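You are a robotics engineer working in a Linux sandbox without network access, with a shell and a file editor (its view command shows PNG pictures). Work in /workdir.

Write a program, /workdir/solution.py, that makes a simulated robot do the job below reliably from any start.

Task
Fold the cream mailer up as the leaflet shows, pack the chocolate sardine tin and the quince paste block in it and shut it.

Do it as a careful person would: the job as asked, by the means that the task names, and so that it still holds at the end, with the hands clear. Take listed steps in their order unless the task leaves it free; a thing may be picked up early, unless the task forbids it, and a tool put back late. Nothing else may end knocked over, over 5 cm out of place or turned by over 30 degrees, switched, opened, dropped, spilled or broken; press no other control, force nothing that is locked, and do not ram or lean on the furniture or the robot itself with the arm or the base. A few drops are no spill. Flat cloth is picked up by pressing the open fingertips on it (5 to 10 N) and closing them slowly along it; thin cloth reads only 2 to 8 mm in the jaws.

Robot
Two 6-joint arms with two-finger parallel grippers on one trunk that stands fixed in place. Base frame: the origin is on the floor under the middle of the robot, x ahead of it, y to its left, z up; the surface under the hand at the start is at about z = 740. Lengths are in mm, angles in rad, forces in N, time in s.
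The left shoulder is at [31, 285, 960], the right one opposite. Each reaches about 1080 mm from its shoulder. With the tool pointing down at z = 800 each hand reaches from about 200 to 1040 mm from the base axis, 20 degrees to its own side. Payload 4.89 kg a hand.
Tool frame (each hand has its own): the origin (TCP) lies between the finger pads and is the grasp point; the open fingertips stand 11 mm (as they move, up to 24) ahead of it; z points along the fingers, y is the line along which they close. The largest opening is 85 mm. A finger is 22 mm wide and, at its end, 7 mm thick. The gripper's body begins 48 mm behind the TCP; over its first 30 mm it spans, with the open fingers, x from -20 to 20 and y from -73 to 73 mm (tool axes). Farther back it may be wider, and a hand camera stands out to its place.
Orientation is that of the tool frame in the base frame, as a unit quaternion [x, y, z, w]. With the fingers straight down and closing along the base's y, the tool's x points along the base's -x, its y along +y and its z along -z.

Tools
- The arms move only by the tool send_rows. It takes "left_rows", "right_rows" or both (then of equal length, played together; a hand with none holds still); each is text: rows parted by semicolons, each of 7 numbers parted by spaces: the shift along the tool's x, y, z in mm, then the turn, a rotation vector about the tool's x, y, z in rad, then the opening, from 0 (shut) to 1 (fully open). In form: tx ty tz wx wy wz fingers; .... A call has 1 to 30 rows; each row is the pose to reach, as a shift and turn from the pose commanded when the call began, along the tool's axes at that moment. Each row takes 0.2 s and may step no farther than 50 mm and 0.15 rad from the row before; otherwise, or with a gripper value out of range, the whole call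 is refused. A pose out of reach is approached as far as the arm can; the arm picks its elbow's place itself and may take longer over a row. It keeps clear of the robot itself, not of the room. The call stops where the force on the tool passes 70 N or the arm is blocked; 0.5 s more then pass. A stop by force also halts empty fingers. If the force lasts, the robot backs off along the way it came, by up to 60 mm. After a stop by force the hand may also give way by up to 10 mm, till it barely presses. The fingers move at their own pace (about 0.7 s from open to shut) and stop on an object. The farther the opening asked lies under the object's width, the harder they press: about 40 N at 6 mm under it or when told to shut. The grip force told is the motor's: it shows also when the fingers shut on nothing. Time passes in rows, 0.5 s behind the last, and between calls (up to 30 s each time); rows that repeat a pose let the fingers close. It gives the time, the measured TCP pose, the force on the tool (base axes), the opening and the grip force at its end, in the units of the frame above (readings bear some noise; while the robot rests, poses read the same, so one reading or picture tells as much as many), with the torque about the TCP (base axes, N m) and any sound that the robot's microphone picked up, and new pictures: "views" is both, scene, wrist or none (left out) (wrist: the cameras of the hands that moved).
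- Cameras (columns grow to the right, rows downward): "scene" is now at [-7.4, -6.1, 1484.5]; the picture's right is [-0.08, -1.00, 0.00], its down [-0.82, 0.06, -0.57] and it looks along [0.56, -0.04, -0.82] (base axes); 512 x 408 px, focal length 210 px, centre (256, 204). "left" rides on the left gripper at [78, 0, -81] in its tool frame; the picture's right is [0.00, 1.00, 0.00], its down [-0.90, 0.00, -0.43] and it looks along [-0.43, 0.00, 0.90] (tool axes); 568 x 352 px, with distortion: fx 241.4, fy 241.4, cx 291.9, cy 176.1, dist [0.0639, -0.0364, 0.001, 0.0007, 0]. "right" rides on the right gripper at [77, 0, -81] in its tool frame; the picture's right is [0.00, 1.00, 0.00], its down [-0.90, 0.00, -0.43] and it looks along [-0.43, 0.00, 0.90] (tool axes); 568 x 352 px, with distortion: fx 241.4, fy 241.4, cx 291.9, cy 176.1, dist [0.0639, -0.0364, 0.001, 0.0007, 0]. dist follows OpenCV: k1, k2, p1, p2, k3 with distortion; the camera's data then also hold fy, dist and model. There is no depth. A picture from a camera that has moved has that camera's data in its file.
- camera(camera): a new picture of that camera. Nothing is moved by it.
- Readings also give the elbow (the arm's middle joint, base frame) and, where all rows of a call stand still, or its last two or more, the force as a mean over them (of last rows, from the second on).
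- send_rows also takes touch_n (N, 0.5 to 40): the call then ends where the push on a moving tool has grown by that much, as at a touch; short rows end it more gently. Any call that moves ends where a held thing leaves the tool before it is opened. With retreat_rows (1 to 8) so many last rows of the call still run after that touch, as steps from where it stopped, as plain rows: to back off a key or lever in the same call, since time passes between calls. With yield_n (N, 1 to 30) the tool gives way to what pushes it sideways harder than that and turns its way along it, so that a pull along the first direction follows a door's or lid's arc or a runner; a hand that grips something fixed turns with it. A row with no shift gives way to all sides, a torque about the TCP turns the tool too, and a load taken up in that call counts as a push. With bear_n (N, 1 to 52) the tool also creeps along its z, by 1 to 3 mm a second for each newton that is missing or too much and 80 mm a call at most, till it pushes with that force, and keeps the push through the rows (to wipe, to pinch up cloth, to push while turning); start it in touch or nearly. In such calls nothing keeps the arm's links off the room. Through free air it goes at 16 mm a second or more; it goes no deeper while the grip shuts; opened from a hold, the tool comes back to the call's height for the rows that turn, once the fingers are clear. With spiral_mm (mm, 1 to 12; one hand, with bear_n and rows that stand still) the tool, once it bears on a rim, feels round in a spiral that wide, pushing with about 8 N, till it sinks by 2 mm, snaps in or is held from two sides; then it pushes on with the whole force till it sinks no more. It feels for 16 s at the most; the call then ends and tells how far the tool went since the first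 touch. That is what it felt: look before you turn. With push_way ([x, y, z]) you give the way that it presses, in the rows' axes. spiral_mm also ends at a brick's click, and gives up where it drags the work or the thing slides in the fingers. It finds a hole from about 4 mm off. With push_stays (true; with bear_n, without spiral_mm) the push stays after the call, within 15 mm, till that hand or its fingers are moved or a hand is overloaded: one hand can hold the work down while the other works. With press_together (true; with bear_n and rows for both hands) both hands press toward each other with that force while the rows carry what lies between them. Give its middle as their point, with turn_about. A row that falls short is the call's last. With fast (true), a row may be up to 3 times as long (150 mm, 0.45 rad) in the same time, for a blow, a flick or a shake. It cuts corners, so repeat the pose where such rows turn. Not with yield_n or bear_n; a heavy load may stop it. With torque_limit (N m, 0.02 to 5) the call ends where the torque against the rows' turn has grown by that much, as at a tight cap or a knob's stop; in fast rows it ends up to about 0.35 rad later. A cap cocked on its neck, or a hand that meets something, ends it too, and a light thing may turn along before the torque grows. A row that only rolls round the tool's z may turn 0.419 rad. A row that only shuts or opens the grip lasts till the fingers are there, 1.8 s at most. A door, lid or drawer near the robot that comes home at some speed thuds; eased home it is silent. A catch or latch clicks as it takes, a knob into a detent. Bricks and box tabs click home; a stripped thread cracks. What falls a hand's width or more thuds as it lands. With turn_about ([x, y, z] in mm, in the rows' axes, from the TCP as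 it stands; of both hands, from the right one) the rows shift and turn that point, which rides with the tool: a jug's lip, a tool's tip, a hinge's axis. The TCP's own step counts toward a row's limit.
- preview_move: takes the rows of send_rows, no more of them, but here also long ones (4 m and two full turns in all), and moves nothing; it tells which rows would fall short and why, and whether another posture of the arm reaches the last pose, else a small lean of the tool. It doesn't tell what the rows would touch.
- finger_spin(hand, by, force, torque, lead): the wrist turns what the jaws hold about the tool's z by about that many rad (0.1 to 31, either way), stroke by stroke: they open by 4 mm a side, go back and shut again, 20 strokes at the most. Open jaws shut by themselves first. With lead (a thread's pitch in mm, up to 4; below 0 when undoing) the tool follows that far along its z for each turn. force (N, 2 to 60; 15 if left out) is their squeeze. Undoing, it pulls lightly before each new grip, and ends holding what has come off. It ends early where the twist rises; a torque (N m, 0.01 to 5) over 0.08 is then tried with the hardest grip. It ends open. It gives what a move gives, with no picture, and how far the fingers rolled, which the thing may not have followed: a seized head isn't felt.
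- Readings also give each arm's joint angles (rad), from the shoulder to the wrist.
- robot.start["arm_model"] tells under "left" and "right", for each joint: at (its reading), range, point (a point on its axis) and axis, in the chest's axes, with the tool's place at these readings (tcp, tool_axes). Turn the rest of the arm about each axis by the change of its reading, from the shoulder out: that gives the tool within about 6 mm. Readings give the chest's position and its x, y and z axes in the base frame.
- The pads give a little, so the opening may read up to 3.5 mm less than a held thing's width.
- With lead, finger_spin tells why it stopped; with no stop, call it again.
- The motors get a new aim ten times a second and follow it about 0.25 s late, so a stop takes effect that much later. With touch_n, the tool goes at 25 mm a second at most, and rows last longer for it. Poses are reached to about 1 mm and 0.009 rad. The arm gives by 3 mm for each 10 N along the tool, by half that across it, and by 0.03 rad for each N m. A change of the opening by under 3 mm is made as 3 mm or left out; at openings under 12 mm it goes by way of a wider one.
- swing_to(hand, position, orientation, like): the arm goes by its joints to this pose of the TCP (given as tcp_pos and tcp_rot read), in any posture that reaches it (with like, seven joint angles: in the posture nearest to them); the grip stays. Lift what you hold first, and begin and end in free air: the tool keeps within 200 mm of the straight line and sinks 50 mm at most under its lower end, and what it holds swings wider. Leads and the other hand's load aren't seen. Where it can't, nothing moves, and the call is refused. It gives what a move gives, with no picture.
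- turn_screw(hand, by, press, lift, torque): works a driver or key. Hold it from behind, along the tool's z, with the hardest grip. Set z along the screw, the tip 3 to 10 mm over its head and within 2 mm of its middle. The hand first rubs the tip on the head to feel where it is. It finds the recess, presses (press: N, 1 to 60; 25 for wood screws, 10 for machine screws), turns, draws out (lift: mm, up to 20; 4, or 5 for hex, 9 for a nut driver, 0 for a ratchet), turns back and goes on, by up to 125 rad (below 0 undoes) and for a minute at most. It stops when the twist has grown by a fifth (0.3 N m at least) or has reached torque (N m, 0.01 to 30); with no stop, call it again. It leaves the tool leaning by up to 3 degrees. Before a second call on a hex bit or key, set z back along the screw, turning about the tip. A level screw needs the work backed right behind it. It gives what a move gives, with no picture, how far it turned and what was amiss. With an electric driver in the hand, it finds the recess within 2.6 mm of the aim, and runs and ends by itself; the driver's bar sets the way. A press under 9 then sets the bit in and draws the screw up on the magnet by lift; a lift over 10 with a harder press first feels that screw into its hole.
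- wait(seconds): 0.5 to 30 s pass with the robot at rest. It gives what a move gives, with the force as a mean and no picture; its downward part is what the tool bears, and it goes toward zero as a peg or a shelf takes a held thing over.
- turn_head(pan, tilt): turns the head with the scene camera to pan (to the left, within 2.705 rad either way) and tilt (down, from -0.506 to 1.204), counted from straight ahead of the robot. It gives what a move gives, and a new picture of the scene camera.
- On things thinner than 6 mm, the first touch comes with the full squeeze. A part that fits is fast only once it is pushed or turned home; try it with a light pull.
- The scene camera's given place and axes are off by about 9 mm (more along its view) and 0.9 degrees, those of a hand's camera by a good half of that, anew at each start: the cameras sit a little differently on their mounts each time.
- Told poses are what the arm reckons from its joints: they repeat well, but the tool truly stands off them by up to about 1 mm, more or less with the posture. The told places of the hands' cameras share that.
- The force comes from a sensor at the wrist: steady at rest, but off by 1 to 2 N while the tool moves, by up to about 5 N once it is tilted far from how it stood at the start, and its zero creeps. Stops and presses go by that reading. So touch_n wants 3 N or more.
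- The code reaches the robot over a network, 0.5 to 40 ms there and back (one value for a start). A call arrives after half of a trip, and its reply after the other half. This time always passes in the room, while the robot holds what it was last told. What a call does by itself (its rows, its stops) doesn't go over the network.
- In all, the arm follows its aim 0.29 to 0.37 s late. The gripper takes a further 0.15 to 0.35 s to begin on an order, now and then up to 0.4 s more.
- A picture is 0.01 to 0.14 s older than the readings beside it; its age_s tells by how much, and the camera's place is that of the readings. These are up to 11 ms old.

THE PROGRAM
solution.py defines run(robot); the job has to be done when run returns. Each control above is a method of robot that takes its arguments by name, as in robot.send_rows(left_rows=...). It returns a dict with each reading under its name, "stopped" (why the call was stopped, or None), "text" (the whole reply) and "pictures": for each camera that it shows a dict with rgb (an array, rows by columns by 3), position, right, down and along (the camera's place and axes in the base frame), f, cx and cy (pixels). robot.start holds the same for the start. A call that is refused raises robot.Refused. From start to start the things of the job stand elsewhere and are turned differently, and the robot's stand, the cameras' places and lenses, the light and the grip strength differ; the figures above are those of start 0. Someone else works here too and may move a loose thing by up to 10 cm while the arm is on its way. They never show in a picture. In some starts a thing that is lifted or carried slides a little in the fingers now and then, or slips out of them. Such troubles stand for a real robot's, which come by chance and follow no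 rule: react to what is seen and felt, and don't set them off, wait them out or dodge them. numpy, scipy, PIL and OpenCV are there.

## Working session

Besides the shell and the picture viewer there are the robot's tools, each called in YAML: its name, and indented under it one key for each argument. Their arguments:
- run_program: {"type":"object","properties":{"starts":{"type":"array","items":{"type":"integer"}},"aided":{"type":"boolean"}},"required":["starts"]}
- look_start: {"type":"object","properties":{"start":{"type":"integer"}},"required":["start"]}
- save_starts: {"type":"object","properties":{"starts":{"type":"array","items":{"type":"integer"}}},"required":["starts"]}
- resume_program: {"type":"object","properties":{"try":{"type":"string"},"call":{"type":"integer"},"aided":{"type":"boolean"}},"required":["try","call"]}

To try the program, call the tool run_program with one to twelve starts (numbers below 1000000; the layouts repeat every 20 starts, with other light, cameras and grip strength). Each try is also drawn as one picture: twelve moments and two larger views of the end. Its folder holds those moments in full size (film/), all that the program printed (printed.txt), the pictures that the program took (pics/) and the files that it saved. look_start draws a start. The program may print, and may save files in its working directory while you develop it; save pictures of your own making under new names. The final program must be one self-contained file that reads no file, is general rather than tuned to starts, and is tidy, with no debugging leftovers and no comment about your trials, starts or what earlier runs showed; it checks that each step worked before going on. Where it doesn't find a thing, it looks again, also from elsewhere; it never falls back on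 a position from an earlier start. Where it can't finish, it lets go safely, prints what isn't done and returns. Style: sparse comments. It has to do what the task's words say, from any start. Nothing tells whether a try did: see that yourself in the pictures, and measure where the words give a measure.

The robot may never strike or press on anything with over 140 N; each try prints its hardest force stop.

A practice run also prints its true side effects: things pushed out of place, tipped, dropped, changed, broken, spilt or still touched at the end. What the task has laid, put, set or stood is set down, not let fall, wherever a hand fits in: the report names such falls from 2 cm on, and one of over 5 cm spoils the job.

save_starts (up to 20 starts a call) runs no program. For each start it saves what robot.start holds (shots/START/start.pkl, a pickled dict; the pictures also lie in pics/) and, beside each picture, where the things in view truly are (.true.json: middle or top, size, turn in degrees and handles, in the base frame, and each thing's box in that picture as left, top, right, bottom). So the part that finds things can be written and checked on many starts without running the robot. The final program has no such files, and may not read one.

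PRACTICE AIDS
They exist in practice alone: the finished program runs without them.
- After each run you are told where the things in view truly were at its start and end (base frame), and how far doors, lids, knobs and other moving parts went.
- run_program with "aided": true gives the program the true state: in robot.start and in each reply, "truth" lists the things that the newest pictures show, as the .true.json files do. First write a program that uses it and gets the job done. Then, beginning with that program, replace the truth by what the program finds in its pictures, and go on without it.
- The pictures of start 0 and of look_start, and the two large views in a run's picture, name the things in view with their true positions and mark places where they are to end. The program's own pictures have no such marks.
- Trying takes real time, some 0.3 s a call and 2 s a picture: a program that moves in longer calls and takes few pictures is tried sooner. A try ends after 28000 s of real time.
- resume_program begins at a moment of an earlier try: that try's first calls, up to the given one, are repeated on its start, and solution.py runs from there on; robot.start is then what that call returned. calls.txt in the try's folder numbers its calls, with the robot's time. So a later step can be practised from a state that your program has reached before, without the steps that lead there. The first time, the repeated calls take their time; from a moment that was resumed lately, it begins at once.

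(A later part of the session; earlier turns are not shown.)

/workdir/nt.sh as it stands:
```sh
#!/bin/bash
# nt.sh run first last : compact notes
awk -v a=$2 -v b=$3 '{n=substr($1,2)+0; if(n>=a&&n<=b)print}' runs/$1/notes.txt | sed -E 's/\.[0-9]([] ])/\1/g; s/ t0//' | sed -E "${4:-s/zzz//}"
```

run_program:
  starts: [208,217,218,219,221,223,224,227]
  aided: true

```text
start 208: the program ran to its end; ended at 590 s after 227 calls; force stops 0; side effects: none; picture: runs/061_start208/film.png
truly, at the start (base frame, mm): cream mailer middle [511.0, 194.0, 741.0], turned -106.0 degrees; chocolate sardine tin middle [453.0, -214.0, 758.0], turned 117.0 degrees; cream mailer inside top [515.0, 193.0, 743.0], turned -106.0 degrees; quince paste block middle [534.0, -166.0, 758.0], turned 124.0 degrees; order board middle [493.0, -190.0, 744.0], turned 121.0 degrees; cream mailer left outer wall middle [546.0, 318.0, 741.0], turned to -0.0 degrees (shut 90.0, open 0.0); cream mailer left wall top middle [556.0, 354.0, 741.0], turned to 0.0 degrees (shut 90.0, open 0.0); cream mailer left back ear middle [631.0, 282.0, 741.0], turned to 0.0 degrees (shut 90.0, open 0.0); cream mailer left inner wall middle [566.0, 390.0, 741.0], turned to 0.0 degrees (shut 90.0, open 0.0); cream mailer left front ear middle [454.0, 331.0, 741.0], turned to -0.0 degrees (shut 90.0, open 0.0); cream mailer right inner wall middle [457.0, -1.0, 741.0], turned to 0.0 degrees (shut 90.0, open 0.0); cream mailer back wall middle [602.0, 169.0, 741.0], turned to -0.0 degrees (shut 90.0, open 0.0); cream mailer front wall middle [422.0, 219.0, 741.0], turned to 0.0 degrees (shut 90.0, open 0.0); cream mailer right wall top middle [467.0, 34.0, 741.0], turned to 0.0 degrees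 (shut 90.0, open 0.0); cream mailer right back ear middle [569.0, 57.0, 741.0], turned to 0.0 degrees (shut 90.0, open 0.0); cream mailer left lid wing middle [719.0, 248.0, 741.0], turned to 0.0 degrees (shut 90.0, open 0.0)
truly, at the end (base frame, mm): cream mailer right wall top middle [410.0, 103.0, 810.0], turned to 93.4 degrees (shut 90.0, open 0.0); cream mailer left wall top middle [408.0, 284.0, 810.0], turned to 93.8 degrees (shut 90.0, open 0.0); cream mailer right lid wing middle [411.0, 113.0, 782.0], turned to 92.6 degrees (shut 90.0, open 0.0); cream mailer left lid wing middle [410.0, 274.0, 783.0], turned to 93.3 degrees (shut 90.0, open 0.0); cream mailer right outer wall middle [410.0, 100.0, 776.0], turned to 89.6 degrees (shut 90.0, open 0.0); cream mailer left outer wall middle [408.0, 287.0, 776.0], turned to 89.6 degrees (shut 90.0, open 0.0); cream mailer right inner wall middle [410.0, 107.0, 776.0], turned to 86.0 degrees (shut 90.0, open 0.0); cream mailer lid middle [410.0, 194.0, 808.0], turned to 91.3 degrees (shut 90.0, open 0.0); cream mailer left inner wall middle [408.0, 280.0, 776.0], turned to 85.6 degrees (shut 90.0, open 0.0); cream mailer front wall middle [350.0, 193.0, 776.0], turned to 89.4 degrees (shut 90.0, open 0.0); cream mailer back wall middle [468.0, 194.0, 776.0], turned to 91.0 degrees (shut 90.0, open 0.0); order board middle [494.0, -190.0, 744.0], turned 121.0 degrees
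truly, parts that move: cream mailer left outer wall turns from 90 (shut) to 0 (open) degrees: -0 at the start, -0 to 90.4 on the way, 89.6 at the end; cream mailer left wall top turns from 90 (shut) to 0 (open) degrees: 0 at the start, 0 to 99.1 on the way, 93.8 at the end; cream mailer left back ear turns from 90 (shut) to 0 (open) degrees: 0 at the start, -72.6 to 151.8 on the way, 89.5 at the end; cream mailer left inner wall turns from 90 (shut) to 0 (open) degrees: 0 at the start, 0 to 106.1 on the way, 85.6 at the end; cream mailer left front ear turns from 90 (shut) to 0 (open) degrees: -0 at the start, -8.7 to 159.3 on the way, 89.5 at the end; cream mailer right inner wall turns from 90 (shut) to 0 (open) degrees: 0 at the start, 0 to 107.8 on the way, 86 at the end; cream mailer back wall turns from 90 (shut) to 0 (open) degrees: -0 at the start, -0 to 159.5 on the way, 91 at the end; cream mailer front wall turns from 90 (shut) to 0 (open) degrees: 0 at the start, 0 to 139.2 on the way, 89.4 at the end
L1 #3 11s survey [512 194 -15] edge 337/0.0 m[0.74]  err[0.3 0.2 0.3]
L15 #227 590s shut-lid m[0.64] lid=89 tuck=75 err[0.1 0.2 0.1]tuck-13
real 1256

start 217: the program ran to its end; ended at 612 s after 239 calls; force stops 0; side effects: none; picture: runs/061_start217/film.png
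truly, at the start (base frame, mm): cream mailer middle [451.0, 115.0, 741.0], turned -85.0 degrees; chocolate sardine tin middle [483.0, -215.0, 758.0], turned -43.0 degrees; cream mailer inside top [455.0, 115.0, 743.0], turned -85.0 degrees; quince paste block middle [424.0, -288.0, 758.0], turned -36.0 degrees; cream mailer left lid wing middle [626.0, 239.0, 741.0], turned to 0.0 degrees (shut 90.0, open 0.0); cream mailer left back ear middle [532.0, 239.0, 741.0], turned to 0.0 degrees (shut 90.0, open 0.0); cream mailer lid middle [635.0, 132.0, 741.0], turned to -0.0 degrees (shut 90.0, open 0.0); cream mailer back wall middle [544.0, 124.0, 741.0], turned to -0.0 degrees (shut 90.0, open 0.0); cream mailer left outer wall middle [439.0, 242.0, 741.0], turned to -0.0 degrees (shut 90.0, open 0.0); cream mailer left wall top middle [435.0, 280.0, 741.0], turned to 0.0 degrees (shut 90.0, open 0.0); cream mailer left inner wall middle [432.0, 317.0, 741.0], turned to 0.0 degrees (shut 90.0, open 0.0); cream mailer tuck flap middle [723.0, 140.0, 741.0], turned to -0.0 degrees (shut 90.0, open 0.0); leaflet middle [855.0, 190.0, 873.0], turned -88.0 degrees; cream mailer right lid wing middle [646.0, 25.0, 741.0], turned to 0.0 degrees (shut 90.0, open 0.0); cream mailer left front ear middle [348.0, 222.0, 741.0], turned to -0.0 degrees (shut 90.0, open 0.0); cream mailer right back ear middle [553.0, 8.0, 741.0], turned to 0.0 degrees (shut 90.0, open 0.0)
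truly, at the end (base frame, mm): cream mailer right wall top middle [388.0, 56.0, 810.0], turned to 94.0 degrees (shut 90.0, open 0.0); cream mailer left wall top middle [385.0, 237.0, 810.0], turned to 93.7 degrees (shut 90.0, open 0.0); cream mailer right lid wing middle [389.0, 66.0, 782.0], turned to 92.7 degrees (shut 90.0, open 0.0); cream mailer left lid wing middle [386.0, 227.0, 783.0], turned to 93.0 degrees (shut 90.0, open 0.0); cream mailer right outer wall middle [388.0, 53.0, 776.0], turned to 89.6 degrees (shut 90.0, open 0.0); cream mailer left outer wall middle [385.0, 240.0, 776.0], turned to 89.6 degrees (shut 90.0, open 0.0); cream mailer right inner wall middle [388.0, 60.0, 776.0], turned to 85.4 degrees (shut 90.0, open 0.0); cream mailer left inner wall middle [385.0, 233.0, 776.0], turned to 85.7 degrees (shut 90.0, open 0.0); cream mailer lid middle [386.0, 147.0, 808.0], turned to 91.2 degrees (shut 90.0, open 0.0); cream mailer front wall middle [327.0, 145.0, 776.0], turned to 89.3 degrees (shut 90.0, open 0.0); cream mailer tuck flap middle [330.0, 146.0, 775.0], turned to 88.4 degrees (shut 90.0, open 0.0); cream mailer back wall middle [445.0, 148.0, 776.0], turned to 91.1 degrees (shut 90.0, open 0.0); order board middle [453.0, -252.0, 744.0], turned -39.0 degrees
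truly, parts that move: cream mailer left lid wing turns from 90 (shut) to 0 (open) degrees: 0 at the start, 0 to 159.9 on the way, 93 at the end; cream mailer left back ear turns from 90 (shut) to 0 (open) degrees: 0 at the start, -71 to 153.2 on the way, 89.5 at the end; cream mailer lid turns from 90 (shut) to 0 (open) degrees: -0 at the start, -68.6 to 91.2 on the way, 91.2 at the end; cream mailer back wall turns from 90 (shut) to 0 (open) degrees: -0 at the start, -0 to 159 on the way, 91.1 at the end; cream mailer left outer wall turns from 90 (shut) to 0 (open) degrees: -0 at the start, -0 to 90.4 on the way, 89.6 at the end; cream mailer left wall top turns from 90 (shut) to 0 (open) degrees: 0 at the start, 0 to 99.5 on the way, 93.7 at the end; cream mailer left inner wall turns from 90 (shut) to 0 (open) degrees: 0 at the start, 0 to 108.9 on the way, 85.7 at the end; cream mailer tuck flap turns from 90 (shut) to 0 (open) degrees: -0 at the start, -0.6 to 113.7 on the way, 88.4 at the end
L1 #3 11s survey [450 115 5] edge 283/0.0 m[0.76]  err[-0.4 0.4 0.1]
L2 #12 34s lay-card-at m[0.77 0.77]  err[-0.3 0.2 0.1]
L3 #19 51s lay-card-at m[0.77]  err[-0.5 0.2 0.0]
L15 #221 564s fold-tuck m[0.63] tuck=61 err[-2.7 -0.0 -0.1]
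L16 #239 612s shut-lid m[0.65] lid=92 tuck=80 err[-0.6 0.0 -0.0]tuck-9
real 1280

start 218: the program ran to its end; ended at 133 s after 57 calls; force stops 0; side effects: none; picture: runs/061_start218/film.png
truly, at the start (base frame, mm): cream mailer middle [386.0, 123.0, 741.0], turned -115.0 degrees; chocolate sardine tin middle [487.0, -319.0, 758.0], turned -155.0 degrees; cream mailer inside top [389.0, 121.0, 743.0], turned -115.0 degrees; quince paste block middle [441.0, -237.0, 758.0], turned -148.0 degrees; cream mailer left lid wing middle [600.0, 142.0, 741.0], turned to 0.0 degrees (shut 90.0, open 0.0); leaflet middle [811.0, 121.0, 873.0], turned -88.0 degrees; cream mailer left back ear middle [519.0, 189.0, 741.0], turned to 0.0 degrees (shut 90.0, open 0.0); cream mailer lid middle [554.0, 44.0, 741.0], turned to -0.0 degrees (shut 90.0, open 0.0); cream mailer back wall middle [470.0, 83.0, 741.0], turned to -0.0 degrees (shut 90.0, open 0.0); cream mailer tuck flap middle [633.0, 7.0, 741.0], turned to -0.0 degrees (shut 90.0, open 0.0); cream mailer left outer wall middle [440.0, 239.0, 741.0], turned to -0.0 degrees (shut 90.0, open 0.0); cream mailer left wall top middle [456.0, 273.0, 741.0], turned to 0.0 degrees (shut 90.0, open 0.0); cream mailer left inner wall middle [472.0, 307.0, 741.0], turned to 0.0 degrees (shut 90.0, open 0.0); cream mailer right lid wing middle [508.0, -53.0, 741.0], turned to 0.0 degrees (shut 90.0, open 0.0); order board middle [464.0, -278.0, 744.0], turned -151.0 degrees; cream mailer right back ear middle [420.0, -21.0, 741.0], turned to 0.0 degrees (shut 90.0, open 0.0)
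truly, at the end (base frame, mm): cream mailer middle [333.0, 125.0, 742.0], turned -92.0 degrees; chocolate sardine tin middle [487.0, -319.0, 758.0], turned -155.0 degrees; cream mailer inside top [337.0, 125.0, 743.0], turned -92.0 degrees; quince paste block middle [441.0, -237.0, 758.0], turned -148.0 degrees; cream mailer left outer wall middle [337.0, 253.0, 742.0], turned to -0.0 degrees (shut 90.0, open 0.0); cream mailer left wall top middle [339.0, 291.0, 742.0], turned to 0.0 degrees (shut 90.0, open 0.0); cream mailer right outer wall middle [329.0, -3.0, 742.0], turned to 0.0 degrees (shut 90.0, open 0.0); cream mailer right wall top middle [328.0, -41.0, 742.0], turned to 0.0 degrees (shut 90.0, open 0.0); cream mailer left inner wall middle [340.0, 328.0, 742.0], turned to 0.0 degrees (shut 90.0, open 0.0); cream mailer right inner wall middle [327.0, -78.0, 742.0], turned to 0.0 degrees (shut 90.0, open 0.0); cream mailer left front ear middle [245.0, 244.0, 742.0], turned to 0.0 degrees (shut 90.0, open 0.0); cream mailer right front ear middle [238.0, 12.0, 742.0], turned to 0.0 degrees (shut 90.0, open 0.0); cream mailer left back ear middle [429.0, 238.0, 742.0], turned to 0.0 degrees (shut 90.0, open 0.0); cream mailer right back ear middle [422.0, 6.0, 742.0], turned to -0.0 degrees (shut 90.0, open 0.0); cream mailer front wall middle [240.0, 128.0, 741.0], turned to -0.0 degrees (shut 90.0, open 0.0); cream mailer back wall middle [427.0, 122.0, 742.0], turned to -0.0 degrees (shut 90.0, open 0.0)
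truly, parts that move: cream mailer left lid wing turns from 90 (shut) to 0 (open) degrees: 0 at the start, 0 to 0 on the way, 0 at the end; cream mailer left back ear turns from 90 (shut) to 0 (open) degrees: 0 at the start, 0 to 0 on the way, 0 at the end; cream mailer lid turns from 90 (shut) to 0 (open) degrees: -0 at the start, -0 to -0 on the way, 0 at the end; cream mailer back wall turns from 90 (shut) to 0 (open) degrees: -0 at the start, -0 to -0 on the way, -0 at the end; cream mailer tuck flap turns from 90 (shut) to 0 (open) degrees: -0 at the start, -0 to -0 on the way, -0 at the end; cream mailer left outer wall turns from 90 (shut) to 0 (open) degrees: -0 at the start, -0 to -0 on the way, -0 at the end; cream mailer left wall top turns from 90 (shut) to 0 (open) degrees: 0 at the start, 0 to 0 on the way, 0 at the end; cream mailer left inner wall turns from 90 (shut) to 0 (open) degrees: 0 at the start, 0 to 0 on the way, 0 at the end
L1 #3 11s survey [386 123 -25] edge 233/-0.5 m[0.77]  err[0.1 -0.2 -0.3]
#14 failed: a pose is out of reach
#23 failed: a pose is out of reach
L4 #30 73s fold-front-wall m[0.77]  err[0.3 0.1 0.0]
#32 failed: a pose is out of reach
L5 #39 93s fold-front-wall m[0.77]  err[0.2 -0.2 0.0]
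#41 failed: a pose is out of reach
L6 #48 113s fold-front-wall m[0.77]  err[0.2 0.1 0.0]
#50 failed: a pose is out of reach
L7 #57 133s fold-front-wall m[0.77]  err[0.3 0.0 0.0]
#57 failed: it did not work in five goes
Not done: fold the front wall; fold the back wall; fold the right ears in; fold the left ears in; set the walls upright; roll the left wall over; roll the right wall over; pack the quince paste block; pack the chocolate sardine tin; fold the right wing; fold the left wing; fold the tuck; shut the lid. (it did not work in five goes)
real 179

start 219: the program ran to its end; ended at 584 s after 232 calls; force stops 0; side effects: none; picture: runs/061_start219/film.png
truly, at the start (base frame, mm): cream mailer middle [516.0, 211.0, 741.0], turned -96.0 degrees; chocolate sardine tin middle [562.0, -238.0, 758.0], turned 108.0 degrees; cream mailer inside top [520.0, 210.0, 743.0], turned -96.0 degrees; quince paste block middle [649.0, -204.0, 758.0], turned 115.0 degrees; cream mailer left back ear middle [620.0, 317.0, 741.0], turned to 0.0 degrees (shut 90.0, open 0.0); cream mailer left lid wing middle [712.0, 299.0, 741.0], turned to 0.0 degrees (shut 90.0, open 0.0); cream mailer left wall top middle [533.0, 376.0, 741.0], turned to 0.0 degrees (shut 90.0, open 0.0); cream mailer left outer wall middle [529.0, 338.0, 741.0], turned to -0.0 degrees (shut 90.0, open 0.0); cream mailer left inner wall middle [537.0, 413.0, 741.0], turned to 0.0 degrees (shut 90.0, open 0.0); cream mailer back wall middle [610.0, 201.0, 741.0], turned to -0.0 degrees (shut 90.0, open 0.0); cream mailer lid middle [701.0, 192.0, 741.0], turned to -0.0 degrees (shut 90.0, open 0.0); order board middle [605.0, -221.0, 744.0], turned 112.0 degrees; cream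 mailer tuck flap middle [789.0, 183.0, 741.0], turned to -0.0 degrees (shut 90.0, open 0.0); cream mailer left front ear middle [436.0, 336.0, 741.0], turned to -0.0 degrees (shut 90.0, open 0.0); cream mailer right lid wing middle [690.0, 85.0, 741.0], turned to 0.0 degrees (shut 90.0, open 0.0); cream mailer front wall middle [424.0, 220.0, 741.0], turned to 0.0 degrees (shut 90.0, open 0.0)
truly, at the end (base frame, mm): cream mailer right wall top middle [458.0, 120.0, 810.0], turned to 92.9 degrees (shut 90.0, open 0.0); cream mailer left wall top middle [455.0, 300.0, 810.0], turned to 93.8 degrees (shut 90.0, open 0.0); cream mailer right lid wing middle [459.0, 130.0, 783.0], turned to 93.4 degrees (shut 90.0, open 0.0); cream mailer left lid wing middle [456.0, 290.0, 783.0], turned to 93.6 degrees (shut 90.0, open 0.0); cream mailer right outer wall middle [458.0, 117.0, 776.0], turned to 89.6 degrees (shut 90.0, open 0.0); cream mailer left outer wall middle [455.0, 304.0, 776.0], turned to 89.6 degrees (shut 90.0, open 0.0); cream mailer right inner wall middle [458.0, 124.0, 776.0], turned to 86.5 degrees (shut 90.0, open 0.0); cream mailer lid middle [457.0, 210.0, 808.0], turned to 91.2 degrees (shut 90.0, open 0.0); cream mailer left inner wall middle [455.0, 296.0, 776.0], turned to 85.6 degrees (shut 90.0, open 0.0); cream mailer front wall middle [397.0, 209.0, 776.0], turned to 89.3 degrees (shut 90.0, open 0.0); cream mailer tuck flap middle [400.0, 209.0, 775.0], turned to 88.4 degrees (shut 90.0, open 0.0); cream mailer back wall middle [515.0, 211.0, 776.0], turned to 91.1 degrees (shut 90.0, open 0.0)
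truly, parts that move: cream mailer left back ear turns from 90 (shut) to 0 (open) degrees: 0 at the start, -72.1 to 152.1 on the way, 89.5 at the end; cream mailer left lid wing turns from 90 (shut) to 0 (open) degrees: 0 at the start, 0 to 160.7 on the way, 93.6 at the end; cream mailer left wall top turns from 90 (shut) to 0 (open) degrees: 0 at the start, 0 to 99.3 on the way, 93.8 at the end; cream mailer left outer wall turns from 90 (shut) to 0 (open) degrees: -0 at the start, -0 to 90.4 on the way, 89.6 at the end; cream mailer left inner wall turns from 90 (shut) to 0 (open) degrees: 0 at the start, 0 to 103.5 on the way, 85.6 at the end; cream mailer back wall turns from 90 (shut) to 0 (open) degrees: -0 at the start, -0 to 159.3 on the way, 91.1 at the end; cream mailer lid turns from 90 (shut) to 0 (open) degrees: -0 at the start, -69 to 91.2 on the way, 91.2 at the end; cream mailer tuck flap turns from 90 (shut) to 0 (open) degrees: -0 at the start, -0.4 to 113.5 on the way, 88.4 at the end
L1 #3 11s survey [516 210 -6] edge 383/0.0 m[0.75]  err[-0.1 -0.8 0.1]
L15 #232 584s shut-lid m[0.64] lid=90 tuck=76 err[-1.4 -0.1 0.1]tuck-12
real 1231

start 221: the program ran to its end; ended at 570 s after 226 calls; force stops 0; side effects: none; picture: runs/061_start221/film.png
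truly, at the start (base frame, mm): cream mailer middle [444.0, 214.0, 741.0], turned -87.0 degrees; chocolate sardine tin middle [583.0, -130.0, 758.0], turned -12.0 degrees; cream mailer inside top [448.0, 214.0, 743.0], turned -87.0 degrees; quince paste block middle [571.0, -223.0, 758.0], turned -5.0 degrees; cream mailer left lid wing middle [623.0, 332.0, 741.0], turned to 0.0 degrees (shut 90.0, open 0.0); cream mailer left back ear middle [530.0, 335.0, 741.0], turned to 0.0 degrees (shut 90.0, open 0.0); cream mailer lid middle [629.0, 224.0, 741.0], turned to -0.0 degrees (shut 90.0, open 0.0); cream mailer back wall middle [538.0, 219.0, 741.0], turned to -0.0 degrees (shut 90.0, open 0.0); order board middle [577.0, -177.0, 744.0], turned -8.0 degrees; cream mailer left outer wall middle [437.0, 342.0, 741.0], turned to -0.0 degrees (shut 90.0, open 0.0); cream mailer tuck flap middle [717.0, 229.0, 741.0], turned to -0.0 degrees (shut 90.0, open 0.0); cream mailer left wall top middle [435.0, 379.0, 741.0], turned to 0.0 degrees (shut 90.0, open 0.0); cream mailer left inner wall middle [433.0, 417.0, 741.0], turned to 0.0 degrees (shut 90.0, open 0.0); cream mailer right inner wall middle [455.0, 11.0, 741.0], turned to 0.0 degrees (shut 90.0, open 0.0); cream mailer right lid wing middle [635.0, 117.0, 741.0], turned to 0.0 degrees (shut 90.0, open 0.0); cream mailer right wall top middle [453.0, 48.0, 741.0], turned to 0.0 degrees (shut 90.0, open 0.0)
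truly, at the end (base frame, mm): cream mailer right wall top middle [384.0, 124.0, 810.0], turned to 93.7 degrees (shut 90.0, open 0.0); cream mailer left wall top middle [387.0, 304.0, 810.0], turned to 93.8 degrees (shut 90.0, open 0.0); cream mailer right lid wing middle [385.0, 134.0, 783.0], turned to 93.4 degrees (shut 90.0, open 0.0); cream mailer left lid wing middle [388.0, 295.0, 783.0], turned to 91.9 degrees (shut 90.0, open 0.0); cream mailer right outer wall middle [384.0, 121.0, 776.0], turned to 89.6 degrees (shut 90.0, open 0.0); cream mailer left outer wall middle [387.0, 308.0, 776.0], turned to 89.6 degrees (shut 90.0, open 0.0); cream mailer right inner wall middle [384.0, 128.0, 776.0], turned to 85.7 degrees (shut 90.0, open 0.0); cream mailer left inner wall middle [387.0, 301.0, 776.0], turned to 85.6 degrees (shut 90.0, open 0.0); cream mailer lid middle [385.0, 214.0, 808.0], turned to 91.2 degrees (shut 90.0, open 0.0); cream mailer front wall middle [326.0, 215.0, 776.0], turned to 89.3 degrees (shut 90.0, open 0.0); cream mailer tuck flap middle [329.0, 215.0, 775.0], turned to 88.4 degrees (shut 90.0, open 0.0); cream mailer back wall middle [444.0, 213.0, 776.0], turned to 91.1 degrees (shut 90.0, open 0.0); order board middle [577.0, -177.0, 744.0], turned -8.0 degrees
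truly, parts that move: cream mailer left lid wing turns from 90 (shut) to 0 (open) degrees: 0 at the start, 0 to 157.9 on the way, 91.9 at the end; cream mailer left back ear turns from 90 (shut) to 0 (open) degrees: 0 at the start, -73.3 to 152.8 on the way, 89.5 at the end; cream mailer lid turns from 90 (shut) to 0 (open) degrees: -0 at the start, -69.7 to 91.2 on the way, 91.2 at the end; cream mailer back wall turns from 90 (shut) to 0 (open) degrees: -0 at the start, -0 to 159.7 on the way, 91.1 at the end; cream mailer left outer wall turns from 90 (shut) to 0 (open) degrees: -0 at the start, -0 to 90.4 on the way, 89.6 at the end; cream mailer tuck flap turns from 90 (shut) to 0 (open) degrees: -0 at the start, -0.5 to 113.5 on the way, 88.4 at the end; cream mailer left wall top turns from 90 (shut) to 0 (open) degrees: 0 at the start, 0 to 99.1 on the way, 93.8 at the end; cream mailer left inner wall turns from 90 (shut) to 0 (open) degrees: 0 at the start, 0 to 103.7 on the way, 85.6 at the end
L1 #3 11s survey [443 214 3] edge 282/-0.5 m[0.77]  err[-0.9 0.1 0.0]
L12 #186 466s fold-right-wing m[0.65] rwing=95 err[-2.5 -0.0 0.1]
L13 #196 492s fold-left-wing m[0.67] lwing=93 err[-2.7 0.2 0.2]
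L14 #208 522s fold-tuck m[0.66] tuck=61 err[-2.7 0.1 0.0]
real 1206

start 223: the program ran to its end; ended at 591 s after 241 calls; force stops 1, the hardest at 70 N; side effects: none; picture: runs/061_start223/film.png
truly, at the start (base frame, mm): cream mailer middle [403.0, 107.0, 741.0], turned -78.0 degrees; chocolate sardine tin middle [444.0, -314.0, 758.0], turned 149.0 degrees; cream mailer inside top [407.0, 107.0, 743.0], turned -78.0 degrees; quince paste block middle [487.0, -230.0, 758.0], turned 156.0 degrees; leaflet middle [807.0, 122.0, 873.0], turned -88.0 degrees; order board middle [466.0, -272.0, 744.0], turned 153.0 degrees; cream mailer tuck flap middle [671.0, 163.0, 741.0], turned to -0.0 degrees (shut 90.0, open 0.0); cream mailer left lid wing middle [562.0, 250.0, 741.0], turned to 0.0 degrees (shut 90.0, open 0.0); cream mailer lid middle [584.0, 145.0, 741.0], turned to -0.0 degrees (shut 90.0, open 0.0); cream mailer left back ear middle [469.0, 239.0, 741.0], turned to 0.0 degrees (shut 90.0, open 0.0); cream mailer back wall middle [494.0, 126.0, 741.0], turned to -0.0 degrees (shut 90.0, open 0.0); cream mailer right lid wing middle [607.0, 40.0, 741.0], turned to 0.0 degrees (shut 90.0, open 0.0); cream mailer right inner wall middle [445.0, -92.0, 741.0], turned to 0.0 degrees (shut 90.0, open 0.0); cream mailer right back ear middle [517.0, 12.0, 741.0], turned to 0.0 degrees (shut 90.0, open 0.0); cream mailer right wall top middle [437.0, -56.0, 741.0], turned to 0.0 degrees (shut 90.0, open 0.0); cream mailer left outer wall middle [376.0, 232.0, 741.0], turned to -0.0 degrees (shut 90.0, open 0.0)
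truly, at the end (base frame, mm): cream mailer left wall top middle [343.0, 226.0, 810.0], turned to 94.0 degrees (shut 90.0, open 0.0); cream mailer right wall top middle [344.0, 46.0, 810.0], turned to 93.4 degrees (shut 90.0, open 0.0); cream mailer left lid wing middle [345.0, 217.0, 782.0], turned to 91.8 degrees (shut 90.0, open 0.0); cream mailer right lid wing middle [345.0, 56.0, 783.0], turned to 94.1 degrees (shut 90.0, open 0.0); cream mailer left outer wall middle [343.0, 230.0, 776.0], turned to 89.6 degrees (shut 90.0, open 0.0); cream mailer right outer wall middle [344.0, 43.0, 776.0], turned to 89.6 degrees (shut 90.0, open 0.0); cream mailer left inner wall middle [343.0, 223.0, 776.0], turned to 85.4 degrees (shut 90.0, open 0.0); cream mailer right inner wall middle [344.0, 50.0, 776.0], turned to 85.9 degrees (shut 90.0, open 0.0); cream mailer lid middle [344.0, 136.0, 808.0], turned to 91.2 degrees (shut 90.0, open 0.0); cream mailer front wall middle [284.0, 136.0, 776.0], turned to 89.3 degrees (shut 90.0, open 0.0); cream mailer tuck flap middle [287.0, 136.0, 775.0], turned to 88.4 degrees (shut 90.0, open 0.0); cream mailer back wall middle [402.0, 136.0, 776.0], turned to 91.1 degrees (shut 90.0, open 0.0); order board middle [466.0, -272.0, 744.0], turned 153.0 degrees
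truly, parts that move: cream mailer tuck flap turns from 90 (shut) to 0 (open) degrees: -0 at the start, -0.4 to 114.2 on the way, 88.4 at the end; cream mailer left lid wing turns from 90 (shut) to 0 (open) degrees: 0 at the start, 0 to 158 on the way, 91.8 at the end; cream mailer lid turns from 90 (shut) to 0 (open) degrees: -0 at the start, -71 to 91.2 on the way, 91.2 at the end; cream mailer left back ear turns from 90 (shut) to 0 (open) degrees: 0 at the start, -75.4 to 152.6 on the way, 89.5 at the end; cream mailer back wall turns from 90 (shut) to 0 (open) degrees: -0 at the start, -0 to 160.4 on the way, 91.1 at the end; cream mailer right lid wing turns from 90 (shut) to 0 (open) degrees: 0 at the start, 0 to 161.7 on the way, 94.1 at the end; cream mailer right inner wall turns from 90 (shut) to 0 (open) degrees: 0 at the start, 0 to 103.3 on the way, 85.9 at the end; cream mailer right back ear turns from 90 (shut) to 0 (open) degrees: 0 at the start, -75.4 to 157.2 on the way, 89.5 at the end
L1 #3 11s survey [403 107 12] edge 234/-0.5 m[0.76]  err[0.3 0.3 -0.2]
#22 failed: stopped in row 5 (left hand): the force on the tool passed its limit at 70 N (the readings are from after the 
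L4 #45 94s fold-front-wall m[0.76] front=82 err[-0.3 0.4 -0.2]
L16 #241 591s shut-lid m[0.63] lid=91 tuck=76 err[-0.4 0.7 -0.1]tuck-13
real 1286

start 224: the program ran to its end; ended at 583 s after 225 calls; force stops 0; side effects: none; picture: runs/061_start224/film.png
truly, at the start (base frame, mm): cream mailer middle [367.0, 135.0, 741.0], turned -96.0 degrees; chocolate sardine tin middle [404.0, -269.0, 758.0], turned -128.0 degrees; cream mailer inside top [371.0, 135.0, 743.0], turned -96.0 degrees; quince paste block middle [326.0, -217.0, 758.0], turned -121.0 degrees; cream mailer left lid wing middle [562.0, 224.0, 741.0], turned to 0.0 degrees (shut 90.0, open 0.0); cream mailer tuck flap middle [639.0, 109.0, 741.0], turned to -0.0 degrees (shut 90.0, open 0.0); cream mailer lid middle [551.0, 117.0, 741.0], turned to -0.0 degrees (shut 90.0, open 0.0); leaflet middle [802.0, 117.0, 873.0], turned -90.0 degrees; cream mailer left back ear middle [470.0, 242.0, 741.0], turned to 0.0 degrees (shut 90.0, open 0.0); cream mailer back wall middle [460.0, 126.0, 741.0], turned to -0.0 degrees (shut 90.0, open 0.0); cream mailer right lid wing middle [541.0, 10.0, 741.0], turned to 0.0 degrees (shut 90.0, open 0.0); cream mailer right back ear middle [447.0, 10.0, 741.0], turned to 0.0 degrees (shut 90.0, open 0.0); cream mailer left outer wall middle [379.0, 262.0, 741.0], turned to -0.0 degrees (shut 90.0, open 0.0); cream mailer left wall top middle [383.0, 300.0, 741.0], turned to 0.0 degrees (shut 90.0, open 0.0); cream mailer left inner wall middle [386.0, 337.0, 741.0], turned to 0.0 degrees (shut 90.0, open 0.0); cream mailer right outer wall middle [354.0, 8.0, 741.0], turned to -0.0 degrees (shut 90.0, open 0.0)
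truly, at the end (base frame, mm): cream mailer right wall top middle [343.0, 65.0, 810.0], turned to 92.2 degrees (shut 90.0, open 0.0); cream mailer left wall top middle [336.0, 245.0, 810.0], turned to 93.6 degrees (shut 90.0, open 0.0); cream mailer right lid wing middle [344.0, 74.0, 782.0], turned to 92.3 degrees (shut 90.0, open 0.0); cream mailer left lid wing middle [338.0, 236.0, 783.0], turned to 93.2 degrees (shut 90.0, open 0.0); cream mailer right outer wall middle [343.0, 62.0, 776.0], turned to 89.6 degrees (shut 90.0, open 0.0); cream mailer left outer wall middle [336.0, 248.0, 776.0], turned to 89.6 degrees (shut 90.0, open 0.0); cream mailer right inner wall middle [343.0, 69.0, 776.0], turned to 87.2 degrees (shut 90.0, open 0.0); cream mailer left inner wall middle [336.0, 241.0, 776.0], turned to 85.8 degrees (shut 90.0, open 0.0); cream mailer lid middle [340.0, 155.0, 808.0], turned to 91.2 degrees (shut 90.0, open 0.0); cream mailer front wall middle [280.0, 153.0, 776.0], turned to 89.3 degrees (shut 90.0, open 0.0); cream mailer tuck flap middle [283.0, 153.0, 775.0], turned to 88.4 degrees (shut 90.0, open 0.0); cream mailer back wall middle [398.0, 157.0, 776.0], turned to 91.1 degrees (shut 90.0, open 0.0); order board middle [365.0, -243.0, 744.0], turned -124.0 degrees
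truly, parts that move: cream mailer left lid wing turns from 90 (shut) to 0 (open) degrees: 0 at the start, 0 to 160.4 on the way, 93.2 at the end; cream mailer tuck flap turns from 90 (shut) to 0 (open) degrees: -0 at the start, -0.4 to 113.9 on the way, 88.4 at the end; cream mailer lid turns from 90 (shut) to 0 (open) degrees: -0 at the start, -69.8 to 91.2 on the way, 91.2 at the end; cream mailer left back ear turns from 90 (shut) to 0 (open) degrees: 0 at the start, -73.2 to 153.6 on the way, 89.5 at the end; cream mailer back wall turns from 90 (shut) to 0 (open) degrees: -0 at the start, -0 to 159.7 on the way, 91.1 at the end; cream mailer right lid wing turns from 90 (shut) to 0 (open) degrees: 0 at the start, 0 to 158.7 on the way, 92.3 at the end; cream mailer right back ear turns from 90 (shut) to 0 (open) degrees: 0 at the start, -73.2 to 155.7 on the way, 89.5 at the end; cream mailer left outer wall turns from 90 (shut) to 0 (open) degrees: -0 at the start, -0 to 90.4 on the way, 89.6 at the end
L1 #3 11s survey [366 134 -5] edge 231/0.0 m[0.76]  err[-1.0 -0.8 0.2]
L15 #225 583s shut-lid m[0.63] lid=92 tuck=80 err[-0.8 -0.9 0.4]tuck-9
real 1257

start 227: the program ran to its end; ended at 573 s after 230 calls; force stops 0; side effects: none; picture: runs/061_start227/film.png
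truly, at the start (base frame, mm): cream mailer middle [559.0, 163.0, 741.0], turned -80.0 degrees; chocolate sardine tin middle [675.0, -230.0, 758.0], turned -169.0 degrees; cream mailer inside top [563.0, 164.0, 743.0], turned -80.0 degrees; quince paste block middle [651.0, -139.0, 758.0], turned -162.0 degrees; cream mailer front wall middle [467.0, 148.0, 741.0], turned to 0.0 degrees (shut 90.0, open 0.0); cream mailer left outer wall middle [537.0, 289.0, 741.0], turned to -0.0 degrees (shut 90.0, open 0.0); cream mailer left front ear middle [449.0, 263.0, 741.0], turned to -0.0 degrees (shut 90.0, open 0.0); order board middle [663.0, -184.0, 744.0], turned -165.0 degrees; cream mailer back wall middle [651.0, 179.0, 741.0], turned to -0.0 degrees (shut 90.0, open 0.0); cream mailer left wall top middle [531.0, 327.0, 741.0], turned to 0.0 degrees (shut 90.0, open 0.0); cream mailer right inner wall middle [593.0, -37.0, 741.0], turned to 0.0 degrees (shut 90.0, open 0.0); cream mailer left back ear middle [630.0, 293.0, 741.0], turned to 0.0 degrees (shut 90.0, open 0.0); cream mailer right front ear middle [488.0, 33.0, 741.0], turned to -0.0 degrees (shut 90.0, open 0.0); cream mailer right outer wall middle [580.0, 37.0, 741.0], turned to -0.0 degrees (shut 90.0, open 0.0); cream mailer right wall top middle [587.0, 0.0, 741.0], turned to 0.0 degrees (shut 90.0, open 0.0); cream mailer left inner wall middle [525.0, 364.0, 741.0], turned to 0.0 degrees (shut 90.0, open 0.0)
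truly, at the end (base frame, mm): cream mailer left wall top middle [456.0, 269.0, 810.0], turned to 93.3 degrees (shut 90.0, open 0.0); cream mailer right wall top middle [460.0, 88.0, 810.0], turned to 92.9 degrees (shut 90.0, open 0.0); cream mailer left lid wing middle [457.0, 259.0, 783.0], turned to 93.1 degrees (shut 90.0, open 0.0); cream mailer right lid wing middle [461.0, 98.0, 782.0], turned to 92.3 degrees (shut 90.0, open 0.0); cream mailer left outer wall middle [456.0, 272.0, 776.0], turned to 89.6 degrees (shut 90.0, open 0.0); cream mailer right outer wall middle [460.0, 85.0, 776.0], turned to 89.6 degrees (shut 90.0, open 0.0); cream mailer left inner wall middle [456.0, 265.0, 776.0], turned to 86.1 degrees (shut 90.0, open 0.0); cream mailer right inner wall middle [460.0, 92.0, 776.0], turned to 86.5 degrees (shut 90.0, open 0.0); cream mailer lid middle [458.0, 179.0, 808.0], turned to 91.2 degrees (shut 90.0, open 0.0); cream mailer front wall middle [399.0, 177.0, 776.0], turned to 89.3 degrees (shut 90.0, open 0.0); cream mailer tuck flap middle [402.0, 177.0, 775.0], turned to 88.4 degrees (shut 90.0, open 0.0); cream mailer back wall middle [516.0, 180.0, 776.0], turned to 91.1 degrees (shut 90.0, open 0.0); order board middle [663.0, -184.0, 744.0], turned -165.0 degrees
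truly, parts that move: cream mailer front wall turns from 90 (shut) to 0 (open) degrees: 0 at the start, 0 to 138 on the way, 89.3 at the end; cream mailer left outer wall turns from 90 (shut) to 0 (open) degrees: -0 at the start, -0 to 90.4 on the way, 89.6 at the end; cream mailer left front ear turns from 90 (shut) to 0 (open) degrees: -0 at the start, -6.4 to 157.4 on the way, 89.5 at the end; cream mailer back wall turns from 90 (shut) to 0 (open) degrees: -0 at the start, -0 to 159.1 on the way, 91.1 at the end; cream mailer left wall top turns from 90 (shut) to 0 (open) degrees: 0 at the start, 0 to 99.4 on the way, 93.3 at the end; cream mailer right inner wall turns from 90 (shut) to 0 (open) degrees: 0 at the start, 0 to 113.3 on the way, 86.5 at the end; cream mailer left back ear turns from 90 (shut) to 0 (open) degrees: 0 at the start, -71.2 to 151.9 on the way, 89.5 at the end; cream mailer right front ear turns from 90 (shut) to 0 (open) degrees: -0 at the start, -6.4 to 152.5 on the way, 89.5 at the end
L1 #3 11s survey [559 162 10] edge 384/0.0 m[0.76]  err[-0.2 -1.2 -0.2]
L15 #230 573s shut-lid m[0.66] lid=90 tuck=76 err[-0.9 -1.6 0.2]tuck-13
real 1317
```

```bash
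cd /workdir && ./nt.sh 061_start218 1 32; sed -n 12,16p runs/061_start218/calls.txt | cut -c1-400; echo; ./nt.sh 061_start223 1 46
```

```text
#1 4s survey:557 L[-17 171 308] w85 F[0 -0 -0] R[137 -171 309] w85 F[0 0 1] M[8 0 -0] 
#2 8s survey:557 L[-79 85 308] w85 F[0 -1 0] R[30 -160 308] w85 F[1 -0 0] M[8 0 -0] 
#3 11s survey:557 L[-51 101 308] w85 F[0 -0 -0] R[62 -150 309] w85 F[1 1 0] M[8 0 -0] 
L1 #3 11s survey [386 123 -25] edge 233/-0 m[0.77]  err[0 -0 -0]
#4 18s square_up:729 L[76 186 59] w0 F[0 0 -0] R[80 -158 60] w0 F[1 0 1] M[-0 0 0] 
#5 20s square_up:732 L[76 186 4] w0 F[0 0 -0] R[80 -158 4] w0 F[1 -0 0] M[-0 0 0] 
#6 22s square_up:733 L[76 186 -0] w0 F[-1 -0 5] R[80 -158 -0] w0 F[1 -0 4] M[-0 0 0] 
#7 23s square_up:736 L[67 180 1] w0 F[0 -0 0] R[71 -151 1] w0 F[1 1 -0] M[-0 0 0] 
#8 25s square_up:746 L[67 180 1] w0 F[0 -1 -0] R[72 -151 1] w0 F[1 0 0] M[-1 0 -0] 
#9 27s square_up:746 L[67 179 1] w0 F[1 -0 -0] R[71 -151 0] w0 F[2 -1 -0] M[-2 1 -1] 
#10 28s square_up:746 L[67 179 1] w0 F[0 -0 0] R[71 -151 0] w0 F[0 -1 -0] M[-3 1 -1] 
#11 30s square_up:747 L[76 187 130] w0 F[0 -0 -1] R[80 -158 130] w0 F[1 0 0] M[-3 1 -1] 
#12 33s look:583 L[-10 140 300] w85 F[-0 -1 -0] R[-9 -139 300] w85 F[1 0 0] M[-3 1 -1] 
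L2 #12 33s lay-card-at m[0.77]  err[-0 -0 0]
#13 37s front_wall:754 L[24 29 109] w0 F[-0 -2 1] R[-149 -67 109] w0 F[1 1 0] M[0 0 -0] 
#14 41s press:626 L[22 4 24] w0 F[0 -2 1] R[-143 -37 0] w0 F[1 0 1] M[0 0 -0]  | right hand out of reach, approached as far as the arm can: row 14 (row 14: the arm would m
#15 41s let_go:693 L[22 4 24] w0 F[0 -2 0] M[0 0 -0] 
#16 43s let_go:693 L[38 25 100] w0 F[-0 -2 0] M[0 0 -0] 
#17 45s let_go:693 L[38 25 209] w0 F[-0 -2 -0] M[0 0 -0] 
#18 46s let_go:693 R[-143 -37 0] w0 F[1 0 1] M[0 0 -0] 
#19 47s let_go:693 R[-151 -43 79] w0 F[1 1 0] M[0 0 -0] 
#20 49s let_go:693 R[-150 -42 206] w0 F[1 0 0] M[0 0 -0] 
#21 52s look:583 L[-11 139 299] w85 F[0 -0 -0] R[-9 -139 300] w85 F[1 0 0] M[0 0 -0] 
L3 #21 52s fold-front-wall m[0.77]  err[0 -0 -0]
#22 57s front_wall:754 L[24 30 110] w0 F[-0 -2 0] R[-150 -67 110] w0 F[2 1 0] M[-0 0 0] 
#23 61s press:626 L[21 4 23] w0 F[-0 -2 0] R[-144 -37 1] w0 F[1 0 1] M[-0 0 0]  | right hand out of reach, approached as far as the arm can: row 14 (row 14: the arm would m
#24 62s let_go:693 L[21 4 23] w0 F[-0 -1 0] M[-0 0 0] 
#25 63s let_go:693 L[38 25 100] w0 F[-1 -2 0] M[-0 0 0] 
#26 65s let_go:693 L[37 25 210] w0 F[-0 -2 0] M[-0 0 0] 
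#27 66s let_go:693 R[-144 -37 2] w0 F[1 0 1] M[-0 0 0] 
#28 67s let_go:693 R[-152 -43 81] w0 F[1 -0 -0] M[-0 0 0] 
#29 69s let_go:693 R[-152 -43 206] w0 F[1 -1 -0] M[-0 0 0] 
#30 73s look:583 L[-11 139 300] w85 F[0 -0 -0] R[-10 -140 300] w85 F[1 0 0] M[-0 0 0] 
L4 #30 73s fold-front-wall m[0.77]  err[0 0 0]
#31 78s front_wall:754 L[24 30 110] w0 F[0 -1 0] R[-150 -67 110] w0 F[1 -0 1] M[-0 -0 -0] 
#32 81s press:626 L[21 5 24] w0 F[0 -2 1] R[-144 -38 0] w0 F[2 0 0] M[-0 -0 -0]  | right hand out of reach, approached as far as the arm can: row 14 (row 14: the arm would m
L5 #39 93s fold-front-wall m[0.77]  err[0 -0 0]
L6 #48 113s fold-front-wall m[0.77]  err[0 0 0]
L7 #57 133s fold-front-wall m[0.77]  err[0 0 0]
12 33.1 s send_rows
13 37.2 s send_rows
14 40.6 s send_rows
15 41.4 s send_rows
16 42.9 s send_rows

#1 4s survey:557 L[98 185 309] w85 F[-1 0 -0] R[22 -184 308] w85 F[-0 1 0] M[-5 17 0] 
#2 8s survey:557 L[-2 150 309] w85 F[-0 -0 -0] R[-57 -113 309] w85 F[-1 0 -1] M[-5 17 0] 
#3 11s survey:557 L[29 148 308] w85 F[-1 -0 -1] R[-26 -123 308] w85 F[-0 1 0] M[-5 17 0] 
L1 #3 11s survey [403 107 12] edge 234/-0 m[0.76]  err[0 0 -0]
#4 18s square_up:729 L[75 187 59] w0 F[0 -0 1] R[81 -158 60] w0 F[0 0 -1] M[-0 -0 0] 
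#5 20s square_up:732 L[76 187 5] w0 F[-0 -0 0] R[80 -158 4] w0 F[-0 0 -0] M[-0 -0 0] 
#6 21s square_up:733 L[76 187 0] w0 F[-1 0 6] R[80 -158 0] w0 F[-1 -0 5] M[-0 -0 0] 
#7 23s square_up:736 L[66 180 1] w0 F[-0 -0 0] R[71 -151 1] w0 F[0 -0 -0] M[-0 -0 0] 
#8 24s square_up:746 L[66 180 1] w0 F[0 -0 0] R[71 -151 1] w0 F[0 -0 -0] M[0 -1 0] 
#9 26s square_up:746 L[67 181 2] w0 F[0 -0 1] R[71 -151 1] w0 F[0 0 0] M[-0 -1 0] 
#10 27s square_up:747 L[75 187 131] w0 F[-0 0 0] R[80 -158 130] w0 F[0 0 -0] M[-0 -1 0] 
#11 31s look:583 L[-9 140 300] w85 F[-1 -0 -0] R[-10 -140 299] w85 F[-0 0 0] M[-0 -1 0] 
L2 #11 31s lay-card-at m[0.76]  err[-0 0 -0]
#12 34s front_wall:754 L[24 30 110] w0 F[-1 -1 -2] R[-150 -68 110] w0 F[-0 0 1] M[0 -0 0] 
#13 38s press:626 L[21 5 13] w0 F[0 -1 -1] R[-142 -38 -10] w0 F[0 0 1] M[0 -0 0] 
#14 40s press:629 L[21 5 6] w0 F[-9 1 35] M[0 -0 0] 
#15 41s press:633 L[21 5 6] w0 F[-10 0 43] M[0 -0 0] 
#16 42s front_wall:759 R[-140 -38 -11] w0 F[0 0 1] M[0 -0 0] 
#17 43s front_wall:759 R[-139 -38 -11] w0 F[0 0 1] M[0 -0 0] 
#18 43s front_wall:759 R[-137 -38 -11] w0 F[0 0 1] M[0 -0 0] 
#19 44s front_wall:759 R[-137 -38 -11] w0 F[-4 1 1] M[0 -0 0] 
#20 45s front_wall:759 R[-137 -38 -11] w0 F[-5 2 1] M[0 -0 0] 
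#21 46s front_wall:759 R[-137 -38 -10] w0 F[-8 -1 2] M[0 -0 0] 
#22 48s front_wall:765 R[-132 -39 8] w0 F[-1 -0 0] M[3 -0 0] t2 front=10 | stopped in row 5 (left hand): the force on the tool passed its limit at 70 N (the readings
#23 48s let_go:693 L[24 6 7] w0 F[0 2 3] M[3 -0 0] t2 front=10
#24 50s let_go:693 L[39 27 81] w0 F[-0 -1 -2] M[5 -0 1] front=5
#25 52s let_go:693 L[39 27 207] w0 F[0 -1 -2] M[5 -0 1] front=5
#26 52s let_go:693 R[-132 -38 8] w0 F[0 0 1] M[5 -0 1] front=5
#27 54s let_go:693 R[-143 -44 87] w0 F[1 1 1] M[5 -0 1] front=5
#28 56s let_go:693 R[-143 -44 206] w0 F[0 1 1] M[5 -0 1] front=5
#29 59s look:583 L[-10 139 297] w85 F[0 -0 -1] R[-9 -140 299] w85 F[-0 0 0] M[5 -0 1] front=5
L3 #29 59s fold-front-wall m[0.77] front=6 err[0 0 -0]
#30 64s front_wall:754 L[24 29 108] w0 F[-1 0 -2] R[-150 -68 110] w0 F[1 1 1] M[-0 -0 0] 
#31 68s press:626 L[20 4 11] w0 F[0 -0 -2] R[-143 -37 -10] w0 F[1 0 1] M[-0 -0 0] 
#32 70s press:629 L[20 5 6] w0 F[-11 1 42] M[-0 -0 0] 
#33 70s press:633 L[20 5 6] w0 F[-10 1 42] M[-0 -0 0] 
#34 71s front_wall:759 R[-140 -37 -10] w0 F[0 0 1] M[-0 -0 0] 
#35 72s front_wall:759 R[-139 -38 -11] w0 F[0 1 1] M[-0 -0 0] 
#36 73s front_wall:759 R[-137 -37 -11] w0 F[1 1 1] M[-0 -0 0] 
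#37 74s front_wall:759 R[-136 -37 -11] w0 F[-1 0 1] M[-0 -0 0] 
#38 74s front_wall:759 R[-136 -37 -11] w0 F[-4 2 1] M[-0 -0 0] 
#39 75s front_wall:759 R[-136 -37 -11] w0 F[-5 -1 1] M[-0 -0 0] 
#40 77s front_wall:765 R[-128 -37 12] w0 F[-2 2 -2] M[-0 -0 0] front=26
#41 81s front_wall:766 R[-20 -37 40] w0 F[-5 -1 6] M[-0 -0 0] front=140 lfe=-9 rfe=-9
#42 87s front_wall:767  M[0 -0 0] front=140 lfe=-10 rfe=-10
#43 89s front_wall:768 R[-72 -37 56] w0 F[1 0 3] M[0 -0 0] front=88
#44 91s release:647 L[43 32 112] w0 F[0 -1 -2] R[-119 -29 109] w0 F[1 0 2] M[0 -0 0] front=81
#45 94s look:583 L[-10 140 297] w85 F[-1 -0 -1] R[-8 -139 300] w85 F[-0 0 0] M[0 -0 0] front=81
L4 #45 94s fold-front-wall m[0.76] front=82 err[-0 0 -0]
#46 103s press:626 L[246 106 27] w0 F[1 -0 -0] R[-14 19 13] w0 F[1 1 3] M[0 -0 0] 
L5 #67 152s fold-back-wall m[0.74] back=87 lid=-37 lbe=-42 rbe=-42 err[0 0 -0]
L6 #82 202s fold-right-ears m[0.74] front=72 back=82 rfe=90 rbe=93 err[-0 0 -0]
L7 #98 252s fold-left-ears m[0.73] front=82 back=73 lfe=95 lbe=89 err[0 -0 -0]
L8 #114 298s set-walls-upright m[0.73] back=92 lid=-14 lo=13 ro=14 err[0 0 -0]
L9 #140 350s roll-left-wall m[0.73]  err[-0 0 -0]
L10 #167 404s roll-right-wall m[0.70]  err[-0 0 0]
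L11 #179 436s pack-quince-paste m[0.71]  err[-1 0 0]
L12 #191 464s pack-chocolate-sardine m[0.68]  err[-1 0 0]
L13 #201 489s fold-right-wing m[0.68] rwing=95 err[-0 0 0]
L14 #211 515s fold-left-wing m[0.69] lwing=93 err[-0 0 -0]
L15 #223 544s fold-tuck m[0.68] tuck=61 err[-1 0 -0]
L16 #241 591s shut-lid m[0.63] lid=91 tuck=76 err[-0 0 -0]tuck-13
```

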